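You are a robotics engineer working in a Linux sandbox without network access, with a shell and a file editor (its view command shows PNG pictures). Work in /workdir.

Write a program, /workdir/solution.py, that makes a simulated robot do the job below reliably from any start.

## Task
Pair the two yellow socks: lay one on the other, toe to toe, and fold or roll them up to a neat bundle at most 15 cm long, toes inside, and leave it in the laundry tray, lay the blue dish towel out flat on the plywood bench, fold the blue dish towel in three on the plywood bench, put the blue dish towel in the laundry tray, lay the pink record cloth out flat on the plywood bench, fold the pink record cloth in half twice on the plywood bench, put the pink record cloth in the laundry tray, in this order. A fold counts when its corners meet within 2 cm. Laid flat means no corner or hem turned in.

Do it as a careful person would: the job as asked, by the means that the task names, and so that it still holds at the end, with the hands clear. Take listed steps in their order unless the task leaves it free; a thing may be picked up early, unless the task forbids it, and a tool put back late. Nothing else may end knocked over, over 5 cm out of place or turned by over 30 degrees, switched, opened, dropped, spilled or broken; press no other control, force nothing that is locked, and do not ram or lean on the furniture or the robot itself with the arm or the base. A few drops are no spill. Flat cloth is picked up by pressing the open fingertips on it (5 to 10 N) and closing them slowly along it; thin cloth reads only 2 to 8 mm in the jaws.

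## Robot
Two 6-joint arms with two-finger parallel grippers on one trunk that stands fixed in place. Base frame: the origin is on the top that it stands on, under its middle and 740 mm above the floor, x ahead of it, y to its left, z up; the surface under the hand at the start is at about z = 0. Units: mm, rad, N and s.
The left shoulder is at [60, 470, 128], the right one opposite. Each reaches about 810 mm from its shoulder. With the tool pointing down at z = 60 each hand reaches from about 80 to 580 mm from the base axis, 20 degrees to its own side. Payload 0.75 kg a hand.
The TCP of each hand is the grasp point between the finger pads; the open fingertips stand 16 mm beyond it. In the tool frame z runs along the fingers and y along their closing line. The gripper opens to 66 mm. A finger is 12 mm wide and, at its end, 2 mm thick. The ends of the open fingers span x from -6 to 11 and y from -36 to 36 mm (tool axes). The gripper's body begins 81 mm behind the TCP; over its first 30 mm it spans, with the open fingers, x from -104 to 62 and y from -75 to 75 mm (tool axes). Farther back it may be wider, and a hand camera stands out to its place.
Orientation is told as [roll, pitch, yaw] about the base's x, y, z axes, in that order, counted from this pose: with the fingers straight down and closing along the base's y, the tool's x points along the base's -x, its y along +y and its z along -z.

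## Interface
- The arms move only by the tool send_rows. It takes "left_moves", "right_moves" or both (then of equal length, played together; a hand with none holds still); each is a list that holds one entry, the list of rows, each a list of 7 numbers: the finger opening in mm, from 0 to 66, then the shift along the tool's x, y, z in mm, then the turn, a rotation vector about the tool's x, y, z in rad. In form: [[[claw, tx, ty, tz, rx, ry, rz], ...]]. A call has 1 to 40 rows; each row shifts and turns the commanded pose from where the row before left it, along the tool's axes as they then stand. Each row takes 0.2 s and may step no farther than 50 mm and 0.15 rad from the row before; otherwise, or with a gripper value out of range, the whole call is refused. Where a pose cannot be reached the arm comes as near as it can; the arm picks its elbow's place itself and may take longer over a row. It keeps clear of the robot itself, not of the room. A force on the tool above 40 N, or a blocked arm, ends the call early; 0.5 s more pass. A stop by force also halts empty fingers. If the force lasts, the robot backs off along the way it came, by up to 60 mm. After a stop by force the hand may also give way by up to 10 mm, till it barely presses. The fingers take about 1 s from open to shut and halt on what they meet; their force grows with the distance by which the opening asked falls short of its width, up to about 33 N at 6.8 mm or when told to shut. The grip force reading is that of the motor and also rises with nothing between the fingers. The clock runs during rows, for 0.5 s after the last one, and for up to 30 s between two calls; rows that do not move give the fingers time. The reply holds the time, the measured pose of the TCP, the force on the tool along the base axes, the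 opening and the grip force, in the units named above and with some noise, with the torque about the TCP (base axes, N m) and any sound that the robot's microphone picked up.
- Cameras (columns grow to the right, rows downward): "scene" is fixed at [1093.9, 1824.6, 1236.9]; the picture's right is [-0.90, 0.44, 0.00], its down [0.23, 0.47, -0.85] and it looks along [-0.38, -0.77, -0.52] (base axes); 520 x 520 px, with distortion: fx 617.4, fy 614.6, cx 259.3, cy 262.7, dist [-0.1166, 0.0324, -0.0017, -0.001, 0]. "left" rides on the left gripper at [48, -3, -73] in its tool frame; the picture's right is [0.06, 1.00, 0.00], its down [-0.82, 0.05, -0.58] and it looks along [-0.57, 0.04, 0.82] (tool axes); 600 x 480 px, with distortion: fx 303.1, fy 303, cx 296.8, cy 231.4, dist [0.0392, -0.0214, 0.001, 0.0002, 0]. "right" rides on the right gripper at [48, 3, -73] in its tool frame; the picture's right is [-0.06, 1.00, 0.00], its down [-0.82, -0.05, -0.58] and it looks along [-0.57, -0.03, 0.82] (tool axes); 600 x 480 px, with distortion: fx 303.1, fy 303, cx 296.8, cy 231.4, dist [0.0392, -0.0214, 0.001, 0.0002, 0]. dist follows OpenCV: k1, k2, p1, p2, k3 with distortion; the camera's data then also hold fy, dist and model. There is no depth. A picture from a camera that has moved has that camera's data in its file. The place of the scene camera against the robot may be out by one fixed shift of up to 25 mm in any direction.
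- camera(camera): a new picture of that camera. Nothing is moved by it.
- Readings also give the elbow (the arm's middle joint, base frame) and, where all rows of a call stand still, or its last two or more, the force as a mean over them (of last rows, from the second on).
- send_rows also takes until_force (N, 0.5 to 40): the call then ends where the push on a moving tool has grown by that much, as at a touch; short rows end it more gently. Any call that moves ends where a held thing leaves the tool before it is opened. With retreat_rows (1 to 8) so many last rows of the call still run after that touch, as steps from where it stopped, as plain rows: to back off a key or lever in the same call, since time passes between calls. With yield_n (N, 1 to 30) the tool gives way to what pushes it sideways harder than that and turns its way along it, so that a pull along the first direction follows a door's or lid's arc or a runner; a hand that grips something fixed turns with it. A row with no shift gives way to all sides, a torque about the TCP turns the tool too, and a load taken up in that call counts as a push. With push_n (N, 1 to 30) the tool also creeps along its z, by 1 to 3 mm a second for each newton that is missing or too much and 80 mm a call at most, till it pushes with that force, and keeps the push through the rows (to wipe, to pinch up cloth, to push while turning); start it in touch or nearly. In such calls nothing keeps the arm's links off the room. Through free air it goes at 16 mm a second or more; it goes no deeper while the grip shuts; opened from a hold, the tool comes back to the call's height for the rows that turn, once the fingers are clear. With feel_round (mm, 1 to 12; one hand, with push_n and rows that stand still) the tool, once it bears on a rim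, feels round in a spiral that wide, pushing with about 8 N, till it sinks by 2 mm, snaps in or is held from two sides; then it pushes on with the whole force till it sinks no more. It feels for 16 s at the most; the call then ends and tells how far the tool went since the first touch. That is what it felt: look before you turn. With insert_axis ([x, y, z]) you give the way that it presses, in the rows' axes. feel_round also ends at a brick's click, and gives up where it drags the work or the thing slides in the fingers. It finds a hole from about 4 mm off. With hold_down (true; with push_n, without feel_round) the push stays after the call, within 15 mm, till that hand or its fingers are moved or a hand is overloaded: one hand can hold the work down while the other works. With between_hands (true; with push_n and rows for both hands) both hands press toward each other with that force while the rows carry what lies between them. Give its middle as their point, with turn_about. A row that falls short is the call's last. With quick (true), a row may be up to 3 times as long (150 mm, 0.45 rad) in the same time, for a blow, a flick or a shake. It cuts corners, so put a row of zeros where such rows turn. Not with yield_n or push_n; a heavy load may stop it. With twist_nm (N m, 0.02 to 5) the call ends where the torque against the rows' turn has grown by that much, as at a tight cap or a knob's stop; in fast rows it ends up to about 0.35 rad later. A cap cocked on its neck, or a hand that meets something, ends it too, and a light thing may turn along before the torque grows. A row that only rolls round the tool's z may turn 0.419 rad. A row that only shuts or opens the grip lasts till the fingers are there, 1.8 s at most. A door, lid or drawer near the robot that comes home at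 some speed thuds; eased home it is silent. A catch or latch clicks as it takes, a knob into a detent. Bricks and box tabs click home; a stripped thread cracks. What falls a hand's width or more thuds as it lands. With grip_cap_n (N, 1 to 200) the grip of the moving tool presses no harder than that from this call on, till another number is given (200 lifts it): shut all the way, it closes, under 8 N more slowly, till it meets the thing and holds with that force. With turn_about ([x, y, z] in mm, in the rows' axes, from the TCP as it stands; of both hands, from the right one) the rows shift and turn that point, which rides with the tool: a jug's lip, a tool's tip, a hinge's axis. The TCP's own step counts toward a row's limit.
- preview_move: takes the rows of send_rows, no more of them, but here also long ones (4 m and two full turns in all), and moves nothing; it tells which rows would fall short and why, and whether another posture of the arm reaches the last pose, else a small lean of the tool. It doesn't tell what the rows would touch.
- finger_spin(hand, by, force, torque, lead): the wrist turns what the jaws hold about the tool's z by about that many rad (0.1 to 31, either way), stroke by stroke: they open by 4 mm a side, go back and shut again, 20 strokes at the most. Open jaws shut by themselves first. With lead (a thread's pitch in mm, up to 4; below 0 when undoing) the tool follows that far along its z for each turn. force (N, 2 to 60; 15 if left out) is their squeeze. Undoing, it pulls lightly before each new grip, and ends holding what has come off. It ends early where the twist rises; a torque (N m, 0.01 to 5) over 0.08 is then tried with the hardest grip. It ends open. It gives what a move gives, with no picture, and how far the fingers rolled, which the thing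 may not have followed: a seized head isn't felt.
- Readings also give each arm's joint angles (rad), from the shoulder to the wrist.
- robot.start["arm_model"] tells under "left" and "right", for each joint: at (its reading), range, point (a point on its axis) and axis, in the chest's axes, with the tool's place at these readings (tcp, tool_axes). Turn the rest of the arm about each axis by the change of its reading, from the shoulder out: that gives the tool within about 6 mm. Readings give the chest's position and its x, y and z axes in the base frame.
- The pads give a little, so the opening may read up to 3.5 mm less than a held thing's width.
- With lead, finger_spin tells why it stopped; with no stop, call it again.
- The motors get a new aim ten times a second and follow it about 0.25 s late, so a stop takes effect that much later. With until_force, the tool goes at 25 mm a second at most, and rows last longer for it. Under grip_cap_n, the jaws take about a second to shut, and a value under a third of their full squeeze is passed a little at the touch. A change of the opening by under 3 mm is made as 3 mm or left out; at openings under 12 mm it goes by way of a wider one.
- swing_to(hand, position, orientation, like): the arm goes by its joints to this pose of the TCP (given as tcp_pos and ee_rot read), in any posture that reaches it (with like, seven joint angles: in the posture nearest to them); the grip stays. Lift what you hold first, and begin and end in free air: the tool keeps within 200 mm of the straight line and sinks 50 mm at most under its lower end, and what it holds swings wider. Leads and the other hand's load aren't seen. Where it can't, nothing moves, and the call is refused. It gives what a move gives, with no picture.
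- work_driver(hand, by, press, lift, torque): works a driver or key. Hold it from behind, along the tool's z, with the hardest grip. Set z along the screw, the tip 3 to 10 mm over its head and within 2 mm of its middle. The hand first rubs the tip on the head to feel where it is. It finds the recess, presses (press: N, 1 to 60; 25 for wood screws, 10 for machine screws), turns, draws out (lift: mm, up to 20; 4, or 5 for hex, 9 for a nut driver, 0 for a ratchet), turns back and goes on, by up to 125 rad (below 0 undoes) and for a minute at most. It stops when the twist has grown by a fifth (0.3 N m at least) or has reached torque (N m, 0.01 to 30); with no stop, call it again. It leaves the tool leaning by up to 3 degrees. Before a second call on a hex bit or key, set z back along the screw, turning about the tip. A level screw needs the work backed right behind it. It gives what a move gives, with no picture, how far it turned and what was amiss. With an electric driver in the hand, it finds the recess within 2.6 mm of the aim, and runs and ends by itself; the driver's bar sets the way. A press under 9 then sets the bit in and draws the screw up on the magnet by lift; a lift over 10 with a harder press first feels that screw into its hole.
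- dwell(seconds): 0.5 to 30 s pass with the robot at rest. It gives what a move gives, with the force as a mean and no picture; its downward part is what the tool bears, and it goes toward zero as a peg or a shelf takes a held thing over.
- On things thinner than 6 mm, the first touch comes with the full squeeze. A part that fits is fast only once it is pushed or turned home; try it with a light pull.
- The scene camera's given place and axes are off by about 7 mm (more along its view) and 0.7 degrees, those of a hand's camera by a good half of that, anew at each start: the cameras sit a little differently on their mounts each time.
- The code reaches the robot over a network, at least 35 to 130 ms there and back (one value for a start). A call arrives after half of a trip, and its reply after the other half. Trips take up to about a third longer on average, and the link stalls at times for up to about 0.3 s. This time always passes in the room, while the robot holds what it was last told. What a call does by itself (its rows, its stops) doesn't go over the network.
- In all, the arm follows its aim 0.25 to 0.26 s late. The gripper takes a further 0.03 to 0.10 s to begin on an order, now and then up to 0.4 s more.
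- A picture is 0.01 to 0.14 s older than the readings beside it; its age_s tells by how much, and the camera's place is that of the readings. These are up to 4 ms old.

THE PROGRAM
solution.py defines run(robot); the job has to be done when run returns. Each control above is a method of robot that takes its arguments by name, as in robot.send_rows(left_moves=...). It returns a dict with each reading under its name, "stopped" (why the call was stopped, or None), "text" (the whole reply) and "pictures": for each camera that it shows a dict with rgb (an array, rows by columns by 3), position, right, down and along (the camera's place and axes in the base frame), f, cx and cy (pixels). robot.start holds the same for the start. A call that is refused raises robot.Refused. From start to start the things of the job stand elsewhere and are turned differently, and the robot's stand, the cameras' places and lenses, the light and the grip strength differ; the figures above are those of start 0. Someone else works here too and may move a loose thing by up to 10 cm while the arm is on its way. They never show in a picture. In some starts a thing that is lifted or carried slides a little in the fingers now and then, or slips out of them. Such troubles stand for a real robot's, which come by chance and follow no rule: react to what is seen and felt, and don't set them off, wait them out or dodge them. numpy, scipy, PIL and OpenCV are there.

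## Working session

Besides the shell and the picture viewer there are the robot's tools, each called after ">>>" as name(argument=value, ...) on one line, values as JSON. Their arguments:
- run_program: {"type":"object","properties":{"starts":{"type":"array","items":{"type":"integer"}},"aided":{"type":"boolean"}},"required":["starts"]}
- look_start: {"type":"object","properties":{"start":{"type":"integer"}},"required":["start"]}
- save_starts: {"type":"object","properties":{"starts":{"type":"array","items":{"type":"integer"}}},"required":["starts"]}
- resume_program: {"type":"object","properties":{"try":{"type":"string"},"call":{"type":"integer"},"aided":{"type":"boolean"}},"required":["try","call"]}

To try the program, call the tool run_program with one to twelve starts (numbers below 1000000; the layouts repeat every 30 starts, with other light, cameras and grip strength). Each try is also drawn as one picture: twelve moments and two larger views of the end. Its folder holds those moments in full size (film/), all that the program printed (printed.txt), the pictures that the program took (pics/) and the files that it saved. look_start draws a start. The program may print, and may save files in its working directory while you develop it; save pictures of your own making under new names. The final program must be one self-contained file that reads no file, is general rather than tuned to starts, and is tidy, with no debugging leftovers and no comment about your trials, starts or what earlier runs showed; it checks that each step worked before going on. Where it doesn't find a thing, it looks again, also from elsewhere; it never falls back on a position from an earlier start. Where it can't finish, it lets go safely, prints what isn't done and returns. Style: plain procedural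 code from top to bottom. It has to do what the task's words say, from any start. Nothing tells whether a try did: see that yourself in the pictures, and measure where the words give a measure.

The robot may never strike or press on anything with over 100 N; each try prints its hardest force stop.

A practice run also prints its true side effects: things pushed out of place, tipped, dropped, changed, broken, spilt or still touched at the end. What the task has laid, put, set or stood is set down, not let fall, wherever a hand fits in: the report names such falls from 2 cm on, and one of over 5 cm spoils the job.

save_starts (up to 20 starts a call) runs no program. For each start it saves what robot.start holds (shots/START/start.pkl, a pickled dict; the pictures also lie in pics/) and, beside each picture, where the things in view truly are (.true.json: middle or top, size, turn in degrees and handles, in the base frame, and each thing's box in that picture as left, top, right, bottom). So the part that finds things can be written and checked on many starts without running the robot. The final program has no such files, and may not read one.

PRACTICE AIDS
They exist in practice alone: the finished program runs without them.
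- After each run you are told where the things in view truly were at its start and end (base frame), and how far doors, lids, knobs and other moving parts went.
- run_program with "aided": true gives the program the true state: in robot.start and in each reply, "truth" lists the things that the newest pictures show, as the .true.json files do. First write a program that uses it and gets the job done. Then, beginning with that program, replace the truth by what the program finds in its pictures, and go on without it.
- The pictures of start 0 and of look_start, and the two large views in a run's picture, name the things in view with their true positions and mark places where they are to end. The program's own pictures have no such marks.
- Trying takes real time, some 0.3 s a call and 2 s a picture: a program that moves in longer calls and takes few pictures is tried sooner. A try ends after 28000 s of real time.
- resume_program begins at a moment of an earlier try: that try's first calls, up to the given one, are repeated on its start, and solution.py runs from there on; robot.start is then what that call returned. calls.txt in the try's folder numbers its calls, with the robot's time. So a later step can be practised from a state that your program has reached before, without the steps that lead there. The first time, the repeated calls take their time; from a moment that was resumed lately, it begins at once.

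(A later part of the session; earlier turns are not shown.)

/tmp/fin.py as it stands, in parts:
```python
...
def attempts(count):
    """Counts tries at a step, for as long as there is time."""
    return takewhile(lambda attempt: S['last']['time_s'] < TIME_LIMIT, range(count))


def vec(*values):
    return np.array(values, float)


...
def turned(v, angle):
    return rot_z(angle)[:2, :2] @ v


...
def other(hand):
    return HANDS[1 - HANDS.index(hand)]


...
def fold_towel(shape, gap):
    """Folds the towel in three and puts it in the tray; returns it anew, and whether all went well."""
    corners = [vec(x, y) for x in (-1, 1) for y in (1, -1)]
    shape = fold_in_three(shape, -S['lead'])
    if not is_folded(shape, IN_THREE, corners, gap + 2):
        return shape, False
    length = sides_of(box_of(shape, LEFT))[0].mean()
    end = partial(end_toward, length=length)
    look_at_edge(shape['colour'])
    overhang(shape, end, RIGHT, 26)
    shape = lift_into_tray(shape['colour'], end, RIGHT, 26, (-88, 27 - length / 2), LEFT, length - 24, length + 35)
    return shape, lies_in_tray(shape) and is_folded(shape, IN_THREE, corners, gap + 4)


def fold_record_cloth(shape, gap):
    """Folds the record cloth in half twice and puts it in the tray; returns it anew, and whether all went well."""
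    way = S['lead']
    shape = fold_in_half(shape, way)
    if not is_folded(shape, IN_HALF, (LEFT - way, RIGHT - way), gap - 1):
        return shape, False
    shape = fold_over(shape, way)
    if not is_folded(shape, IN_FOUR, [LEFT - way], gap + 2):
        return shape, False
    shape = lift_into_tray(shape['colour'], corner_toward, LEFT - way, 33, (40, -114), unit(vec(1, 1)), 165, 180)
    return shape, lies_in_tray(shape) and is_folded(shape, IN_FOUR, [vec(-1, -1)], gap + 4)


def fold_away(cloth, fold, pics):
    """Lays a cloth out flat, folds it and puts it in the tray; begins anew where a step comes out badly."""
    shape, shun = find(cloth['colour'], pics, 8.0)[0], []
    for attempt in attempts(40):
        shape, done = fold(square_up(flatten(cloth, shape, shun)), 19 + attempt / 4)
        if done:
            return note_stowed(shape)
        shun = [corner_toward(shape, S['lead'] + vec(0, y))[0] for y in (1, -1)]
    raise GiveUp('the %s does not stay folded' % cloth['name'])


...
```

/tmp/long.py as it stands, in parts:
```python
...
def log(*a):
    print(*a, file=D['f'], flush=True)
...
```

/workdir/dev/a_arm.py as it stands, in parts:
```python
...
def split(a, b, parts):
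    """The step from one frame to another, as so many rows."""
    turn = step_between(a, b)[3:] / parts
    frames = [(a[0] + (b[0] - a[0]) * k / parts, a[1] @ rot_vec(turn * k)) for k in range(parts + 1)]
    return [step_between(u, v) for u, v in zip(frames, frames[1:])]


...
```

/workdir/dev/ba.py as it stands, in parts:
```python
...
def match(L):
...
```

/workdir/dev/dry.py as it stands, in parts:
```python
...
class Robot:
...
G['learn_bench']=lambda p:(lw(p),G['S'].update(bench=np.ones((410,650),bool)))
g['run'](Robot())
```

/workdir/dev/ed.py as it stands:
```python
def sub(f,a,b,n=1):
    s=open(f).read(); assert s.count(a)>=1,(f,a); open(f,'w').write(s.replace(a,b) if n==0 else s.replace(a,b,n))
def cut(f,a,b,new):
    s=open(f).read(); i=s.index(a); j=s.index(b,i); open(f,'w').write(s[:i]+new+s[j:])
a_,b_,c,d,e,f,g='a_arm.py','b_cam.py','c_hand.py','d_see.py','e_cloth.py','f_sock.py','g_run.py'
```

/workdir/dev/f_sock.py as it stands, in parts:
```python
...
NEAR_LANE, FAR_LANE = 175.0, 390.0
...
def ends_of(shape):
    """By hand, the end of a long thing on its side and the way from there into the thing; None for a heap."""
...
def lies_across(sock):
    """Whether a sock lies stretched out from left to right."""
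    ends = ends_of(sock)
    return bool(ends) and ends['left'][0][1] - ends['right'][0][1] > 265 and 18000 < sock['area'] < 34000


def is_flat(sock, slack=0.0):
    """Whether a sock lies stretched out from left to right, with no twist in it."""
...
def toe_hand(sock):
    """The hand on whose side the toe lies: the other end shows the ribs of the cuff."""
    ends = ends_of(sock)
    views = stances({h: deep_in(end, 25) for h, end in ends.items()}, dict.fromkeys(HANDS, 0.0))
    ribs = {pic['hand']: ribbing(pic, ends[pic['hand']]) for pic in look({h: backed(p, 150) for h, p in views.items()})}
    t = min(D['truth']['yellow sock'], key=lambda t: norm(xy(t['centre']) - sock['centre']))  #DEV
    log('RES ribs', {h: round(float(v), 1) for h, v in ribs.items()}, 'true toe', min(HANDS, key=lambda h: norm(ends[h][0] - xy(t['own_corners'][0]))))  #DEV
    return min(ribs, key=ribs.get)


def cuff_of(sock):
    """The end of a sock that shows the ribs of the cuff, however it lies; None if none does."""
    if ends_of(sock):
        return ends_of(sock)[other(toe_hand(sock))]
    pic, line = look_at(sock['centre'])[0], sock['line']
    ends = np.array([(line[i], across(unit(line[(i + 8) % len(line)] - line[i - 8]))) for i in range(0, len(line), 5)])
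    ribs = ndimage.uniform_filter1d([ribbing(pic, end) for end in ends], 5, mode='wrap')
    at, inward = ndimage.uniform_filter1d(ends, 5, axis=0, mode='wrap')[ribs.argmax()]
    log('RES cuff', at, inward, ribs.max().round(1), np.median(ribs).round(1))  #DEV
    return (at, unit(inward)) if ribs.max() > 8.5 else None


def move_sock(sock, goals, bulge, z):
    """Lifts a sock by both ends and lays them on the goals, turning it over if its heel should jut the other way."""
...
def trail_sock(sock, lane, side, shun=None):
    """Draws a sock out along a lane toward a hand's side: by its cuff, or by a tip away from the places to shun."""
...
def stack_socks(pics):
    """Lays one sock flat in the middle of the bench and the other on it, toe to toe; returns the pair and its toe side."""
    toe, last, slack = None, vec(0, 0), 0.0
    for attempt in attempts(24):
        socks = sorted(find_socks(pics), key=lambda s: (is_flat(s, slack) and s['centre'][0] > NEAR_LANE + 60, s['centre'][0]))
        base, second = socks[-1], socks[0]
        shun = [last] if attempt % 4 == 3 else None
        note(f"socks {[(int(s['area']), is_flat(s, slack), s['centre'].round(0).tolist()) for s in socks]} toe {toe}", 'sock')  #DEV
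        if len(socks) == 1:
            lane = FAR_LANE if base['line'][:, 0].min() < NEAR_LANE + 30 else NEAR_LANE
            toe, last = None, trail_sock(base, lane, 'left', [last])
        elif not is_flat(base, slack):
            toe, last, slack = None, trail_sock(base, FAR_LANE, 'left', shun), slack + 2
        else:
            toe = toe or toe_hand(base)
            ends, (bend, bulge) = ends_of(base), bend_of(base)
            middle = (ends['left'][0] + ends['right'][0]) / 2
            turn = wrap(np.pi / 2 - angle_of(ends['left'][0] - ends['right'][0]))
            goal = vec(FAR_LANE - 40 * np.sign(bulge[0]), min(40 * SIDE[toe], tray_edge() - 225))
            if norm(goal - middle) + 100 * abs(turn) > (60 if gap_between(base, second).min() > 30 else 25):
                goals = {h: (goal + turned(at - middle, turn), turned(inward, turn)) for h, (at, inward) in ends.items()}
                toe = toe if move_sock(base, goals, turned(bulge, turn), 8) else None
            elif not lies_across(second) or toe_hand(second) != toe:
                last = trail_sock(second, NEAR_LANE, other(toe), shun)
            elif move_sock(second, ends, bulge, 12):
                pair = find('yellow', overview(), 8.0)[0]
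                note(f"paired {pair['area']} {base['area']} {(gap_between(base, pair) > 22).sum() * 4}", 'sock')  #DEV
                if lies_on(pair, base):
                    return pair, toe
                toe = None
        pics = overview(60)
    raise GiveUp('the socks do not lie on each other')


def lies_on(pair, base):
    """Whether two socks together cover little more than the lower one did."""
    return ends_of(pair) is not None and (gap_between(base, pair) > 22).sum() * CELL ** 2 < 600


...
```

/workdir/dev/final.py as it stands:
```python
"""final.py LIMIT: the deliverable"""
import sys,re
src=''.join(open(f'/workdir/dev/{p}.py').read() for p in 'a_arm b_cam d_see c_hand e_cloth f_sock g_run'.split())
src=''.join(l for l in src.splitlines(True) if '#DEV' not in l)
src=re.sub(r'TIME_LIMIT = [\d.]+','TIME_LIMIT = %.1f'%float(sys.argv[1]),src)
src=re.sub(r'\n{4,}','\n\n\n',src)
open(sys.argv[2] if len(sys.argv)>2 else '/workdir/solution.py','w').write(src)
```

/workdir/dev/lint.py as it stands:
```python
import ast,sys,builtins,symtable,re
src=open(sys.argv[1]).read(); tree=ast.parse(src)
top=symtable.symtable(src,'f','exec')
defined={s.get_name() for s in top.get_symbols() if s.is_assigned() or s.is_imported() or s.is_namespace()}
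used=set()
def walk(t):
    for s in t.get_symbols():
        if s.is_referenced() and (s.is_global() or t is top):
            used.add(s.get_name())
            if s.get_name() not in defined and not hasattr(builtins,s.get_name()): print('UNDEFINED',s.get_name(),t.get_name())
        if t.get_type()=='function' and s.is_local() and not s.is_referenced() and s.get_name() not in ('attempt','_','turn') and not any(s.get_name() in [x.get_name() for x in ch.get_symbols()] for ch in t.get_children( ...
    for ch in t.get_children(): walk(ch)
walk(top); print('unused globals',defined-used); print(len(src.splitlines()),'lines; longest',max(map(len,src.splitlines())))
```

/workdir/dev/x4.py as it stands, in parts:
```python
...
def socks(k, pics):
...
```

```bash
cd /workdir; for s in 2023 2001 2004; do echo "== $s"; grep -E 'RES (socks|ribs|cuff|trail|paired|bundle|foot|in tray|doubted|lost|high|travel|unreach)' runs/047_start$s/log.txt | sed -E "s/^RES //; s/ sock view [0-9]+ t ([0-9]+).*/ t\1/; s/'left'/l/g; s/'right'/r/g; s/array//g; s/\.[0-9]+\]/]/g; s/\.0,/,/g; s/np\.//g; s/ +/ /g" | cut -c1-120 | head -$([ $s = 2023 ] && echo 40 || echo 75); done; grep -E 'RES pinch' runs/047_start2023/log.txt | tail -4 | cut -c1-260
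```

```text
== 2023
socks [(9468, False, [216, 109]), (29704, True, [375, 37])] toe None t39
ribs {l: 4.4, r: 14.7}
socks [(9260, False, [217, 110]), (27400, True, [401, 38])] toe left t67
cuff [269.98 117] [-0.97 -0] 11.8 4.0
trail left (([230.06, 115]), ([-1. , -0])) [ 175. -145.]
socks [(12956, False, [170, -71]), (27260, True, [401, 38])] toe left t97
cuff [ 171.9 -169] [0.02 0] 12.8 2.8
trail right (([ 172.9 , -129]), ([0.02, 1. ])) [ 175. -215.]
socks [(23552, False, [159, -73]), (27376, True, [401, 38])] toe left t126
ribs {l: 4.3, r: 15.8}
high {l: float64(56.408695541492605), r: float64(2.1606747058768434)}
socks [(24440, False, [158, -78]), (27404, True, [401, 38])] toe left t142
ribs {l: 4.1, r: 16.1}
high {l: float64(61.86727496648569), r: float64(2.146134195889889)}
socks [(24256, False, [159, -78]), (27372, True, [401, 37])] toe left t159
ribs {l: 4, r: 16.4}
high {l: float64(64.019569595679), r: float64(2.1129531443806524)}
socks [(24484, False, [159, -79]), (27348, True, [401, 38])] toe left t176
ribs {l: 3.9, r: 16.8}
high {l: float64(45.80586438519574), r: float64(1.6559777435999248)}
socks [(25756, True, [162, -85]), (27252, True, [401, 38])] toe left t194
ribs {l: 3.3, r: 16.2}
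high {l: float64(55.29084681703225), r: float64(2.2034807419290328)}
socks [(25020, True, [161, -86]), (27356, True, [401, 37])] toe left t211
ribs {l: 3.9, r: 17.5}
high {l: float64(61.15363062584481), r: float64(1.9792054017556744)}
socks [(25912, True, [163, -89]), (27232, True, [401, 38])] toe left t229
ribs {l: 3.5, r: 16.0}
high {l: float64(71.2619840817026), r: float64(1.9580629501850755)}
socks [(25224, True, [161, -86]), (27352, True, [401, 38])] toe left t246
ribs {l: 4.4, r: 17.6}
high {l: float64(67.64274325914859), r: float64(2.5513709067517603)}
socks [(25296, True, [161, -87]), (27356, True, [401, 38])] toe left t262
ribs {l: 4.2, r: 18.0}
high {l: float64(65.04865685379215), r: float64(2.0993174347041386)}
socks [(25496, True, [160, -89]), (27388, True, [401, 38])] toe left t279
ribs {l: 3.9, r: 17.6}
high {l: float64(67.40484134433505), r: float64(2.7746326213397516)}
socks [(25412, True, [161, -91]), (27384, True, [401, 38])] toe left t295
ribs {l: 4.1, r: 17.7}
== 2001
socks [(9444, False, [131, 189]), (29696, True, [259, 7])] toe None t39
ribs {l: 12.8, r: 3.4}
socks [(9644, False, [131, 188]), (28904, True, [367, -45])] toe right t63
cuff [176.63 215] [-0.9 -0] 13.0 3.8
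trail left (([139.45, 201]), ([-0.93, -0])) [175. 215.]
socks [(19172, False, [177, 67]), (28556, True, [367, -41])] toe right t92
ribs {l: 15.1, r: 4.1}
paired 32024.0 28556.0 1220 t119
socks [(33068, True, [374, -38])] toe None t120
trail left (([400.51, 104]), ([ 0.09, -1. ])) [175. 215.]
socks [(16288, False, [188, 52]), (28400, True, [371, -36])] toe None t148
ribs {l: 12.2, r: 4.9}
ribs {l: 15.6, r: 2.6}
trail left (([168.47, 171]), ([ 0.32, -0])) [175. 215.]
socks [(19452, False, [176, 76]), (28372, True, [371, -35])] toe right t178
ribs {l: 13.3, r: 2.5}
paired 30264.0 28372.0 856 t204
socks [(30072, True, [382, -15])] toe None t205
trail left (([ 386.74, -146]), ([0.43, 0.9 ])) [175. 215.]
doubted
socks [(31672, True, [384, -25])] toe None t209
trail left (([427.37, 114]), ([ 0.05, -1. ])) [175. 215.]
socks [(23776, True, [179, 61])] toe None t248
trail left (([201.66, -58]), ([-0.4 , 0])) [390. 215.]
socks [(10500, False, [251, -98]), (23516, True, [385, 121])] toe None t277
ribs {l: 3.8, r: 10.9}
ribs {l: 2.4, r: 11.4}
trail left (([355.25, 2]), ([0.38, 0])) [390. 215.]
socks [(9960, False, [252, -98]), (23044, False, [409, 81])] toe None t309
ribs {l: 12, r: 4.2}
trail left (([387.75, 190]), ([ 0.03, -1. ])) [390. 215.]
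socks [(10140, False, [251, -99]), (22456, False, [417, 100])] toe None t337
trail left (([469.7 , -35]), ([0.02, 1. ])) [390. 215.]
socks [(9664, False, [252, -100]), (21548, True, [396, 66])] toe None t365
ribs {l: 3.8, r: 14.2}
cuff [ 262.93 -134] [-0.95 -0] 6.6 3.3
trail left (([281.56, -33]), ([-0.78, -0])) [ 175. -145.]
socks [(22188, True, [178, -10]), (21612, True, [396, 67])] toe left t404
ribs {l: 5.2, r: 3.1}
ribs {l: 4.3, r: 2.9}
trail left (([144.57, 114]), ([ 0.27, -0])) [ 175. -145.]
socks [(21676, True, [207, -35]), (21552, True, [397, 66])] toe left t440
ribs {l: 2.4, r: 4.5}
paired 34532.0 21552.0 2392 t464
socks [(33924, True, [396, 58])] toe None t466
trail left (([380.6 , 189]), ([ 0.04, -1. ])) [175. 215.]
socks [(34024, False, [178, 70])] toe None t493
trail left (([155.81, -75]), ([-0.04, 1. ])) [390. 215.]
socks [(23668, True, [169, 85]), (19812, False, [388, 68])] toe None t526
ribs {l: 10.3, r: 3.9}
trail left (([393.12, 188]), ([-0.07, -1. ])) [390. 215.]
socks [(23752, True, [170, 85]), (20088, False, [392, 78])] toe None t557
ribs {l: 10, r: 3.5}
trail left (([388. , 190]), ([-0.05, -1. ])) [390. 215.]
socks [(23744, True, [170, 85]), (19476, False, [392, 87])] toe None t586
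trail left (([376.7 , -41]), ([0.45, 0])) [390. 215.]
socks [(23672, True, [170, 85]), (20656, True, [399, 60])] toe None t614
ribs {l: 4.2, r: 15.6}
ribs {l: 3.3, r: 3.7}
paired 31520.0 20656.0 2880 t641
socks [(30520, True, [403, 67])] toe None t642
trail left (([390.02, -67]), ([-0.08, 1. ])) [175. 215.]
socks [(29900, True, [173, 39])] toe None t683
trail left (([158.33, -93]), ([-0.18, 0])) [390. 215.]
socks [(31324, True, [372, 80])] toe None t708
trail right (([375.51, -68]), ([-0.45, 0])) [175. 145.]
== 2004
socks [(9520, False, [208, 213]), (30412, True, [309, 44])] toe None t45
ribs {l: 14, r: 4.0}
socks [(9596, False, [208, 213]), (27292, True, [369, -30])] toe right t69
cuff [251.42 245] [-0.85 -0] 12.9 4.4
trail left (([198.58, 217]), ([-0.88, -0])) [175. 208.]
socks [(20052, False, [186, 124]), (27380, True, [368, -32])] toe right t100
ribs {l: 13.5, r: 2.5}
paired 28484.0 27380.0 0 t126
foot folded [ 99.3 139] t150
in tray [ 88.52 184] 4 t187
socks [(12288, False, [572, 488])] toe None t211
trail left (([553. , 521]), ([-0.97, -0])) [175. 212.]
doubted
socks [(11824, False, [572, 487])] toe None t228
trail left (([567.76, 488]), ([-0.51, -0])) [175. 212.]
socks [(13224, False, [163, 202])] toe None t272
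trail left (([167.65, 140]), ([0.26, 0])) [390. 212.]
socks [(21708, False, [377, 131])] toe None t309
trail left (([378.93, 44]), ([0.47, 0])) [175. 212.]
socks [(20664, False, [205, 91]), (18188, False, [378, 137])] toe None t337
cuff [336.76 53.9 ] [0.15 0] 9.3 3.3
trail left (([343.38, 93]), ([0.17, 0])) [390. 212.]
socks [(20628, False, [205, 91]), (19364, False, [397, 82])] toe None t365
ribs {l: 9.9, r: 3.0}
trail left (([378.98, 161]), ([-0.11, -0])) [390. 212.]
socks [(20648, False, [205, 91]), (16864, False, [386, 99])] toe None t393
ribs {l: 4.7, r: 3.3}
trail left (([381.43, 161]), ([-0.22, -0])) [390. 212.]
socks [(20600, True, [205, 91]), (13464, False, [389, 123])] toe None t421
trail left (([384.96, 37]), ([0.5 , 0])) [390. 212.]
socks [(20404, True, [204, 93]), (20624, False, [399, 69])] toe None t452
ribs {l: 3.8, r: 13.5}
trail left (([405.03, -59]), ([0.22, 0])) [390. 212.]
socks [(20632, True, [205, 91]), (19444, False, [403, 79])] toe None t485
ribs {l: 4, r: 4.0}
trail left (([392.54, -37]), ([0.3 , 0])) [390. 212.]
socks [(20616, True, [205, 91]), (20524, True, [396, 74])] toe None t514
ribs {l: 3.2, r: 10.4}
socks [(20580, True, [205, 91]), (19260, True, [363, 19])] toe left t539
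ribs {l: 13, r: 2.5}
trail left (([197. , -41]), ([0.36, 0])) [ 175. -145.]
socks [(21940, True, [190, -24]), (19448, True, [363, 20])] toe left t572
ribs {l: 6.4, r: 3.3}
ribs {l: 6.1, r: 3.3}
trail left (([166.95, 106]), ([ 0.33, -0])) [ 175. -145.]
socks [(21720, True, [211, -7]), (19520, True, [363, 19])] toe left t607
ribs {l: 3.7, r: 3.9}
paired 23468.0 19520.0 1668 t632
socks [(23960, True, [342, 25])] toe None t645
trail left (([326.23, 161]), ([ 0.01, -1. ])) [175. 212.]
socks [(32284, True, [181, 38])] toe None t674
trail right (([ 120.08, -104]), ([0.29, 0])) [390. 145.]
socks [(21852, True, [189, 65]), (21716, True, [406, 28])] toe None t703
ribs {l: 12.4, r: 4.1}
socks [(21748, True, [189, 65]), (16756, False, [366, -17])] toe right t728
ribs {l: 13.7, r: 4.2}
trail left (([351.86, 125.7 ]), ([ 0.08, -1. ])) [390. 212.]
socks [(21748, True, [189, 65]), (21544, False, [409, 74])] toe None t756
ribs {l: 11.3, r: 4.3}
trail left (([388.86, 160]), ([ 0.01, -1. ])) [390. 212.]
socks [(21704, True, [189, 66]), (17652, False, [409, 111])] toe None t785
trail left (([451.05, 3]), ([0.16, 0])) [390. 212.]
socks [(21724, True, [189, 65]), (22144, True, [405, 59])] toe None t812
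ribs {l: 4.2, r: 10.7}
ribs {l: 3, r: 13.3}
paired 32124.0 22144.0 1848 t838
socks [(32480, True, [411, 46])] toe None t839
trail right (([402.17, -89]), ([-0.21, 0])) [175. 145.]
socks [(27552, True, [171, 5])] toe None t879
trail right (([ 191.95, -130]), ([-0.16, 0])) [390. 145.]
socks [(31048, True, [400, -2])] toe None t906
trail left (([ 347.26, -132]), ([0.87, 0])) [175. 212.]
RES pinch 60 7 0.0 {'right': 'err=[ 1. -4.] z=3 F=7.6 -> 3.0/33.0 lean=[ 0. -0.] roll=0.000'}
RES pinch 58 7 0.0 {'left': 'err=[1. 1.] z=2 F=13.9 -> 3.5/6.0 lean=[-0.06 -0.06] roll=0.000', 'right': 'err=[3. 0.] z=3 F=10.7 -> 3.7/6.7 lean=[-0.08  0.02] roll=0.000'}
RES pinch 58 7 0.0 {'left': 'err=[2. 1.] z=4 F=17.4 -> 2.9/4.2 lean=[ 0. -0.] roll=0.000'}
RES pinch 58 7 0.0 {'right': 'err=[ 2. -1.] z=3 F=12.1 -> 3.8/9.0 lean=[0. 0.] roll=0.000'}
```

View /workdir/runs/047_start2018/film.png

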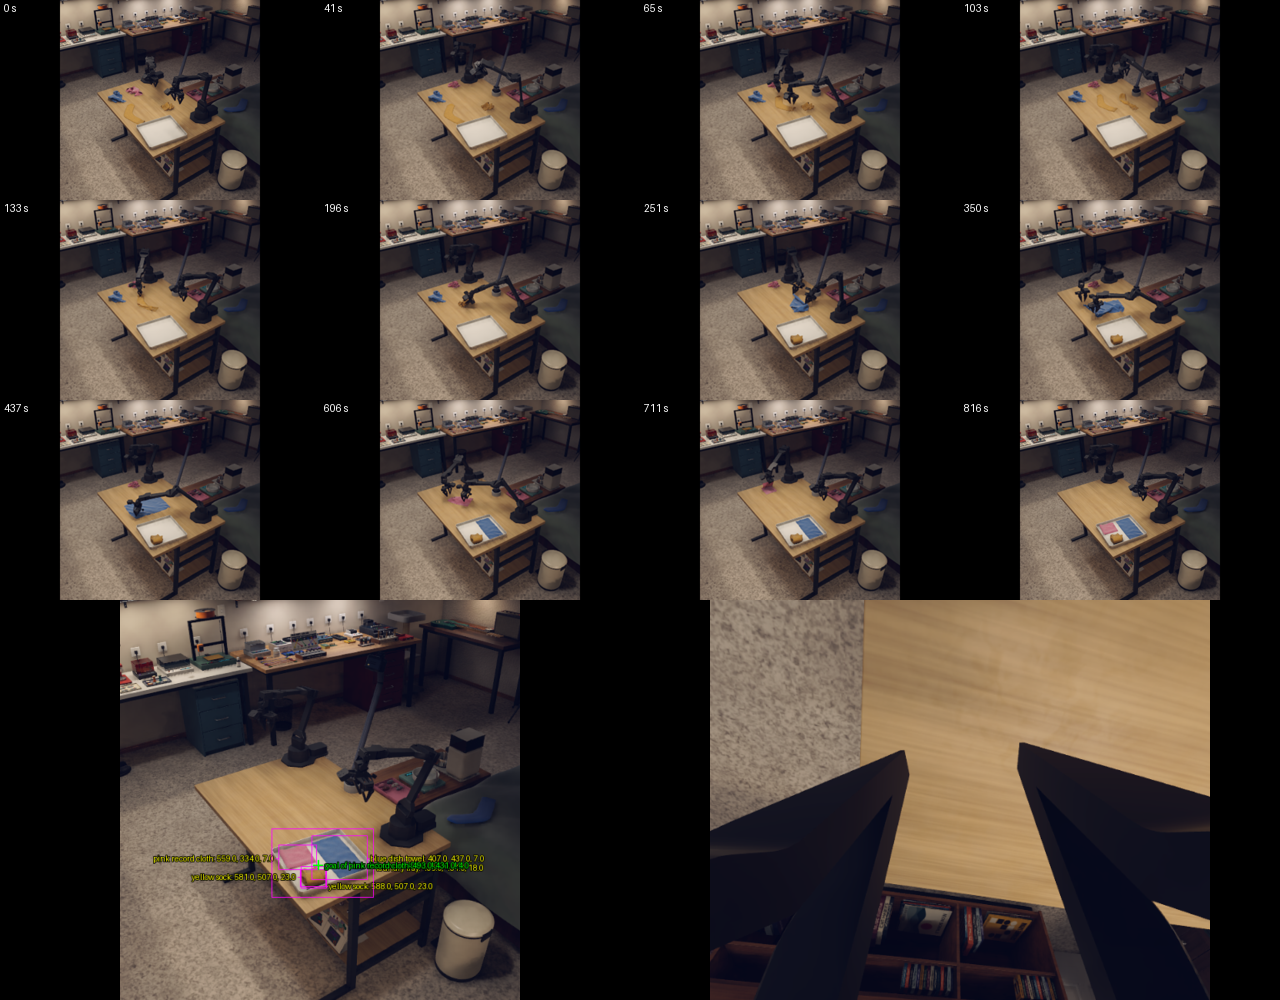

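```bash
cd /workdir/dev; mkdir -p old18; cp [a-g]_*.py old18/; python3 - <<'EOF'
import glob,re,numpy as np
R=[]
for fn in glob.glob('/workdir/runs/0*/log.txt'):
    for l in open(fn):
        m=re.match(r"RES ribs \{'left': ([\d.]+), 'right': ([\d.]+)\} true toe (\w+)",l)
        if m:
            a,b=float(m[1]),float(m[2]); R.append((max(a,b)/min(a,b),(a<b)==(m[3]=='left')))
R=np.array(R)
for lo,hi in((1,1.4),(1.4,1.7),(1.7,2),(2,2.5),(2.5,99)):
    k=(R[:,0]>=lo)&(R[:,0]<hi); print(lo,hi,k.sum(),R[k,1].sum())
from ed import *
sub(f, '''the other end shows the ribs of the cuff."""''', '''the other end shows the ribs of the cuff. None if neither clearly does."""''')
sub(f, "    return min(ribs, key=ribs.get)\n", "    return min(ribs, key=ribs.get) if max(ribs.values()) > 1.7 * min(ribs.values()) else None\n")
sub(f, "        return ends_of(sock)[other(toe_hand(sock))]\n", "        toe = toe_hand(sock)\n        return toe and ends_of(sock)[other(toe)]\n")
sub(f, """    toe, last, slack = None, vec(0, 0), 0.0
    for attempt in attempts(24):""", """    toe, last, slack, misses = None, vec(0, 0), 0.0, 0
    for attempt in attempts(90):""")
sub(f, """        if len(socks) == 1:
            lane =""", """        toe = (toe or toe_hand(base)) if len(socks) == 2 and is_flat(base, slack) else None
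        if len(socks) == 1:
            lane =""")
sub(f, """            toe, last = None, trail_sock(base, lane, 'left', [last])
        elif not is_flat(base, slack):
            toe, last, slack = None, trail_sock(base, FAR_LANE, 'left', shun), slack + 2
        else:
            toe = toe or toe_hand(base)
""", """            last = trail_sock(base, lane, 'left', [last])
        elif not toe or misses > 4:
            toe, last, slack, misses = None, trail_sock(base, FAR_LANE, 'left', shun), min(slack + 2, 8), 0
        else:
""")
sub(f, """                toe = toe if move_sock(base, goals, turned(bulge, turn), 8) else None
            elif not lies_across(second) or toe_hand(second) != toe:
                last = trail_sock(second, NEAR_LANE, other(toe), shun)
""", """                toe, misses = (toe, 0) if move_sock(base, goals, turned(bulge, turn), 8) else (None, misses + 2)
            elif misses > 1 or not lies_across(second) or toe_hand(second) != toe:
                last, misses = trail_sock(second, NEAR_LANE + 10 * misses, other(toe), shun), 0
""")
sub(f, """                if lies_on(pair, base):
                    return pair, toe
                toe = None
""", """                if lies_on(pair, base, min(800 + 100 * attempt, 2600)):
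                    return pair, toe
                toe, misses = None, 0
            else:
                misses += 1
""")
sub(f, '''def lies_on(pair, base):
    """Whether two socks together cover little more than the lower one did."""''', '''def lies_on(pair, base, excess):
    """Whether two socks together cover less than this excess of area well outside the lower one."""''')
sub(f, "CELL ** 2 < 600", "CELL ** 2 < excess")
sub(e, "(40, -114)", "(44, -102)")
sub(e, "27 - length / 2", "32 - length / 2")
sub(e, "19 + attempt / 4)", "19 + min(0.6 * attempt, 6))")
EOF
sed -n '/^def stack_socks/,/^def fold_socks/p' f_sock.py | grep -v '#DEV'; python3 final.py 5400 /tmp/fin.py; python3 lint.py /tmp/fin.py | grep -v 'unused local'; python3 long.py 05:00; timeout 25 python3 dry.py 0 sock heap; grep -E 'crash|Error' /tmp/dry/log.txt; grep -E 'RES (socks|ribs|trail)' /tmp/dry/log.txt | head -6 | cut -c1-150; python3 final.py 5400
```

```text
1 1.4 1 0.0
1.4 1.7 2 2.0
1.7 2 1 1.0
2 2.5 5 5.0
2.5 99 49 49.0
def stack_socks(pics):
    """Lays one sock flat in the middle of the bench and the other on it, toe to toe; returns the pair and its toe side."""
    toe, last, slack, misses = None, vec(0, 0), 0.0, 0
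    for attempt in attempts(90):
        socks = sorted(find_socks(pics), key=lambda s: (is_flat(s, slack) and s['centre'][0] > NEAR_LANE + 60, s['centre'][0]))
        base, second = socks[-1], socks[0]
        shun = [last] if attempt % 4 == 3 else None
        toe = (toe or toe_hand(base)) if len(socks) == 2 and is_flat(base, slack) else None
        if len(socks) == 1:
            lane = FAR_LANE if base['line'][:, 0].min() < NEAR_LANE + 30 else NEAR_LANE
            last = trail_sock(base, lane, 'left', [last])
        elif not toe or misses > 4:
            toe, last, slack, misses = None, trail_sock(base, FAR_LANE, 'left', shun), min(slack + 2, 8), 0
        else:
            ends, (bend, bulge) = ends_of(base), bend_of(base)
            middle = (ends['left'][0] + ends['right'][0]) / 2
            turn = wrap(np.pi / 2 - angle_of(ends['left'][0] - ends['right'][0]))
            goal = vec(FAR_LANE - 40 * np.sign(bulge[0]), min(40 * SIDE[toe], tray_edge() - 225))
            if norm(goal - middle) + 100 * abs(turn) > (60 if gap_between(base, second).min() > 30 else 25):
                goals = {h: (goal + turned(at - middle, turn), turned(inward, turn)) for h, (at, inward) in ends.items()}
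                toe, misses = (toe, 0) if move_sock(base, goals, turned(bulge, turn), 8) else (None, misses + 2)
            elif misses > 1 or not lies_across(second) or toe_hand(second) != toe:
                last, misses = trail_sock(second, NEAR_LANE + 10 * misses, other(toe), shun), 0
            elif move_sock(second, ends, bulge, 12):
                pair = find('yellow', overview(), 8.0)[0]
                if lies_on(pair, base, min(800 + 100 * attempt, 2600)):
                    return pair, toe
                toe, misses = None, 0
            else:
                misses += 1
        pics = overview(60)
    raise GiveUp('the socks do not lie on each other')


def lies_on(pair, base, excess):
    """Whether two socks together cover less than this excess of area well outside the lower one."""
    return ends_of(pair) is not None and (gap_between(base, pair) > 22).sum() * CELL ** 2 < excess


def fold_socks(pair, toe):
unused globals {'run'}
1913 lines; longest 146
RES socks [(20760, False, [175.0, 101.0]), (29712, True, [374.0, -25.0])] toe None sock view 0 t 71.1
RES ribs {'left': 0.0, 'right': 0.0}
RES ribs {'left': 0.0, 'right': 0.0}
RES ribs {'left': 0.0, 'right': 0.0}
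RES trail left (array([170.34, -23.93]), array([-0.02,  1.  ])) [175. 215.]
RES socks [(20760, False, [175.0, 101.0]), (29712, True, [374.0, -25.0])] toe right sock view 0 t 101.1
```

```bash
cd /workdir; for s in 2020; do echo "== $s"; grep -B3 -A3 'RES lost' runs/047_start$s/log.txt | cut -c1-220; done; for s in 2013 2020 2025 2016 2011; do echo "== $s $(grep -c 'RES high' runs/047_start$s/log.txt) high, $(grep -c 'unreachable' runs/047_start$s/log.txt) unreach"; grep 'RES flatten' runs/047_start$s/log.txt | awk '{printf "%s%s ", ($3==0?"| " substr($6,1,1):""), substr($5,2)}'; echo; done; grep -h 'RES lost' runs/047_*/log.txt | wc -l
```

```text
== 2020
[487] rows=2 t=659.1 real=2665 stopped in row 1 (right hand): the held thing left the tool; the commanded pose is now the measured one stops so far: 2, the hardest at 42 N stopped in row 1 (right hand): the held thing le
RES stretch 174 227 [-9.3, 10.8] [0.1, -1.4] ['1.8/14.8', '0.0/16.4'] stopped in row 1 (right hand):
RES lay toward 207 259.0 [array([ 0.6 , -0.22]), array([0.6 , 0.22])]
RES lost {'left': '1.8/14.8', 'right': '0.0/16.4'}
[488] rows=9 t=661.4 real=2675  stops so far: 2, the hardest at 42 N | l [275. 131.  50.] [-1.57  0.01 -0.38] lag[ 2. -2.  5.] Fz=2.8 op=1.8/14.8
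[489] rows=3 t=663.2 real=2683  stops so far: 2, the hardest at 42 N | l [271. 134.  98.] [-1.57 -0.01 -0.37] lag[-2.  0. -7.] Fz=-3.5 op=50.4/0.0 | r [270. -95. 357.] [1.55 0.01 0.39] lag[-2. -3.  1.] Fz=-5.5 op=50.2/0.
[490] rows=4 t=664.6 real=2685  stops so far: 2, the hardest at 42 N | l [367. 204. 337.] [-1.57  0.08 -0.18] lag[-3. -1. -2.] Fz=-4.9 op=65.6/0.1 | r [ 372. -223.  339.] [1.57 0.07 0.18] lag[ 2.  2. -0.] Fz=0.5 op=65.6/
--
[1448] rows=2 t=1881.3 real=7412 stopped in row 2 (left hand): the held thing left the tool; the commanded pose is now the measured one stops so far: 2, the hardest at 42 N stopped in row 2 (left hand): the held thing le
RES stretch 190 260 [-7.3, 7.6] [1.7, 0.1] ['0.0/16.5', '2.0/7.5'] stopped in row 2 (left hand): 
RES lay toward 240 259.0 [array([ 0.6 , -0.18]), array([0.6 , 0.18])]
RES lost {'left': '0.0/16.5', 'right': '2.0/7.5'}
[1449] rows=9 t=1883.7 real=7421  stops so far: 2, the hardest at 42 N | r [ 273. -110.   50.] [1.56 0.01 0.31] lag[2. 2. 5.] Fz=2.0 op=2.0/8.1
[1450] rows=3 t=1885.6 real=7429  stops so far: 2, the hardest at 42 N | l [274. 147. 350.] [-1.57 -0.01 -0.29] lag[0. 0. 0.] Fz=-5.3 op=50.0/0.0 | r [ 269. -114.   97.] [ 1.57 -0.01  0.29] lag[-2. -1. -8.] Fz=-4.3 op=49
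[1451] rows=4 t=1886.9 real=7431  stops so far: 2, the hardest at 42 N | l [372. 205. 340.] [-1.57  0.08 -0.18] lag[ 1. -0. -0.] Fz=-5.7 op=66.0/0.1 | r [ 370. -224.  339.] [1.57 0.07 0.18] lag[-0.  0. -1.] Fz=-6.4 op=66
== 2013 0 high, 0 unreach
| b.21 .36 .40 .37 .90 .89 .98 | b.35 .76 .87 .82 .83 .98 .01 | p.24 .41 .48 .30 .36 .28 .62 .72 .74 .47 .51 .48 .83 .80 .74 .56 .35 .40 .86 .88 .86 .87 .02 
== 2020 0 high, 0 unreach
| b.24 .33 .46 .88 .03 | p.21 .27 .47 .51 .50 .47 .39 .41 .22 .40 .43 .34 .37 .46 .60 .92 .90 .00 .01 .03 .03 .04 | p.53 .58 .84 .02 .01 .04 .04 | p.52 .90 .01 .01 .01 | p.52 .77 .02 .02 .03 .03 | p.52 .02 .02 | p.52 .81 .03 .02 .03 .03 | p.51 .58 .79 .21 .69 .59 .64 .54 .47 .46 .51 .38 .64 .98 
== 2025 0 high, 0 unreach
| b.20 .49 .47 .33 .69 .99 .00 .00 .91 .90 .01 | b.36 .62 .48 .35 .34 .75 .59 .72 .58 .53 .58 .71 .68 .75 .65 .73 .75 .47 .99 .99 | b.35 .50 .44 .80 .94 .95 .98 | b.36 .33 
== 2016 0 high, 0 unreach
| b.21 .44 .60 .03 .01 .01 | b.34 .87 .93 .92 .99 .98 .01 | b.33 .84 .90 .92 .93 .90 .77 .74 .72 .54 .62 .95 .95 .92 .99 .99 | b.34 .83 .97 .98 .96 | b.35 .61 .69 .76 .98 .98 | b.34 .71 .71 .59 .48 .62 .89 .72 .75 .52 .40 .40 .58 .01 
== 2011 0 high, 0 unreach
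| b.22 .40 .81 .02 .98 .99 | b.36 .22 .43 .67 .96 .97 .98 .99 .00 | b.38 .53 .45 .88 .98 | b.37 .82 .87 .85 .00 .02 .94 .93 .00 | b.35 .63 .82 .00 | p.22 .39 .56 .41 .43 .44 .39 .35 .35 .57 .66 .87 .97 .96 .98 .01 .01 
2
```

```bash
cd /workdir/dev; python3 - <<'EOF'
from ed import *
sub(f, "NEAR_LANE + 10 * misses", "NEAR_LANE + 15 * min(misses, 2)")
EOF
python3 final.py 5400; python3 lint.py /workdir/solution.py | grep -v 'unused local'
sed "s|^g\['run'\](Robot())|exec(open('/workdir/dev/mock.py').read())|" dry.py > dry2.py
cat > mock.py <<'EOF'
import collections
rng=np.random.default_rng(1); seen=collections.Counter()
G['begin'](Robot()); pics=G['survey'](); G['calibrate'](pics); G['learn_bench'](pics); G['find_tray'](pics)
pics=G['overview'](60); socks=G['find_socks'](pics); pair=G['find']('yellow',pics,8.0)
G['ribbing']=lambda pic,end: rng.choice([3.5,13.0])
print('real branch', G['toe_hand'](socks[0]), [G['cuff_of'](socks[0]) is None for k in range(4)], G['trail_sock'](socks[1],205,'left'))
G['find_socks']=lambda p: socks[:1] if rng.random()<0.1 else socks
G['overview']=lambda y=0: pics; G['find']=lambda *a: [socks[rng.integers(2)]]; G['look']=lambda goals:[dict(hand=h) for h in goals]
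def trail(s,lane,side,shun=None): seen['trail',lane]+=1; return np.zeros(2)
def mv(s,goals,b,z): seen['move',z]+=1; return rng.random()<0.4
G['trail_sock'],G['move_sock']=trail,mv
for k in range(12):
    try: seen['done',G['stack_socks'](pics)[1]]+=1
    except G['GiveUp']: seen['gave up']+=1
print(dict(seen))
EOF
timeout 50 python3 dry2.py 0 sock heap; grep -niE 'DEV|log\(.RES|truth|print\(|open\(|import ' /workdir/solution.py; grep -n 'TIME_LIMIT' /workdir/solution.py; diff final_047.py /workdir/solution.py | grep -c '^>'
```

```text
unused globals {'run'}
1913 lines; longest 146
real branch left [True, True, True, True] [205. 215.]
{('trail', 390.0): 93, ('move', 8): 113, ('trail', 175.0): 260, ('move', 12): 72, ('trail', 190.0): 28, ('trail', 205.0): 19, 'gave up': 4, ('done', 'right'): 8}
1:from functools import partial
2:from itertools import permutations, product, takewhile
4:import numpy as np
5:import cv2
6:from scipy import ndimage
7:from scipy.spatial.transform import Rotation
1911:        print('Stopped: %s. Not done: %s.' % (reason, '; '.join(to_do)))
17:TIME_LIMIT = 5400.0
28:    return takewhile(lambda attempt: S['last']['time_s'] < TIME_LIMIT, range(count))
24
```

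```bash
cd /workdir; python3 - <<'EOF'
import cv2,numpy as np
ims=[cv2.resize(cv2.imread(f'runs/047_start{s}/film.png')[780:920,240:400],None,fx=3.2,fy=3.2,interpolation=cv2.INTER_CUBIC) for s in (2013,2028)]
import glob
last=[cv2.imread(sorted(glob.glob(f'runs/047_start{s}/pics/*_left.png'),key=lambda p:int(p.split('/')[-1].split('_')[0]))[-2]) for s in (2013,2018,2028)]
cv2.imwrite('pics/end047.png',np.hstack([cv2.resize(i,(500,400)) for i in last]))
EOF
```

```text
(no output)
```

View /workdir/pics/end047.png

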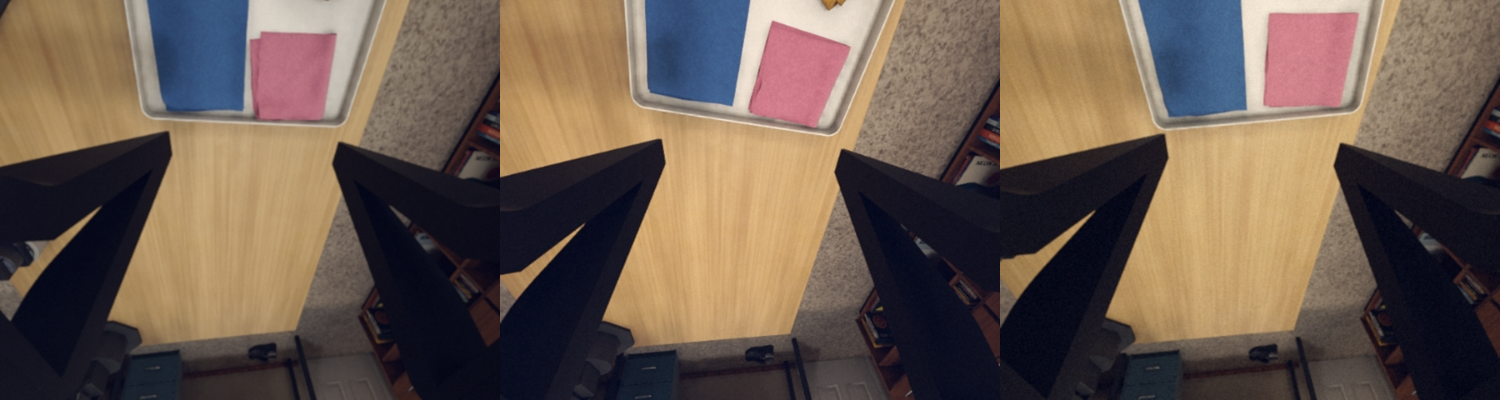

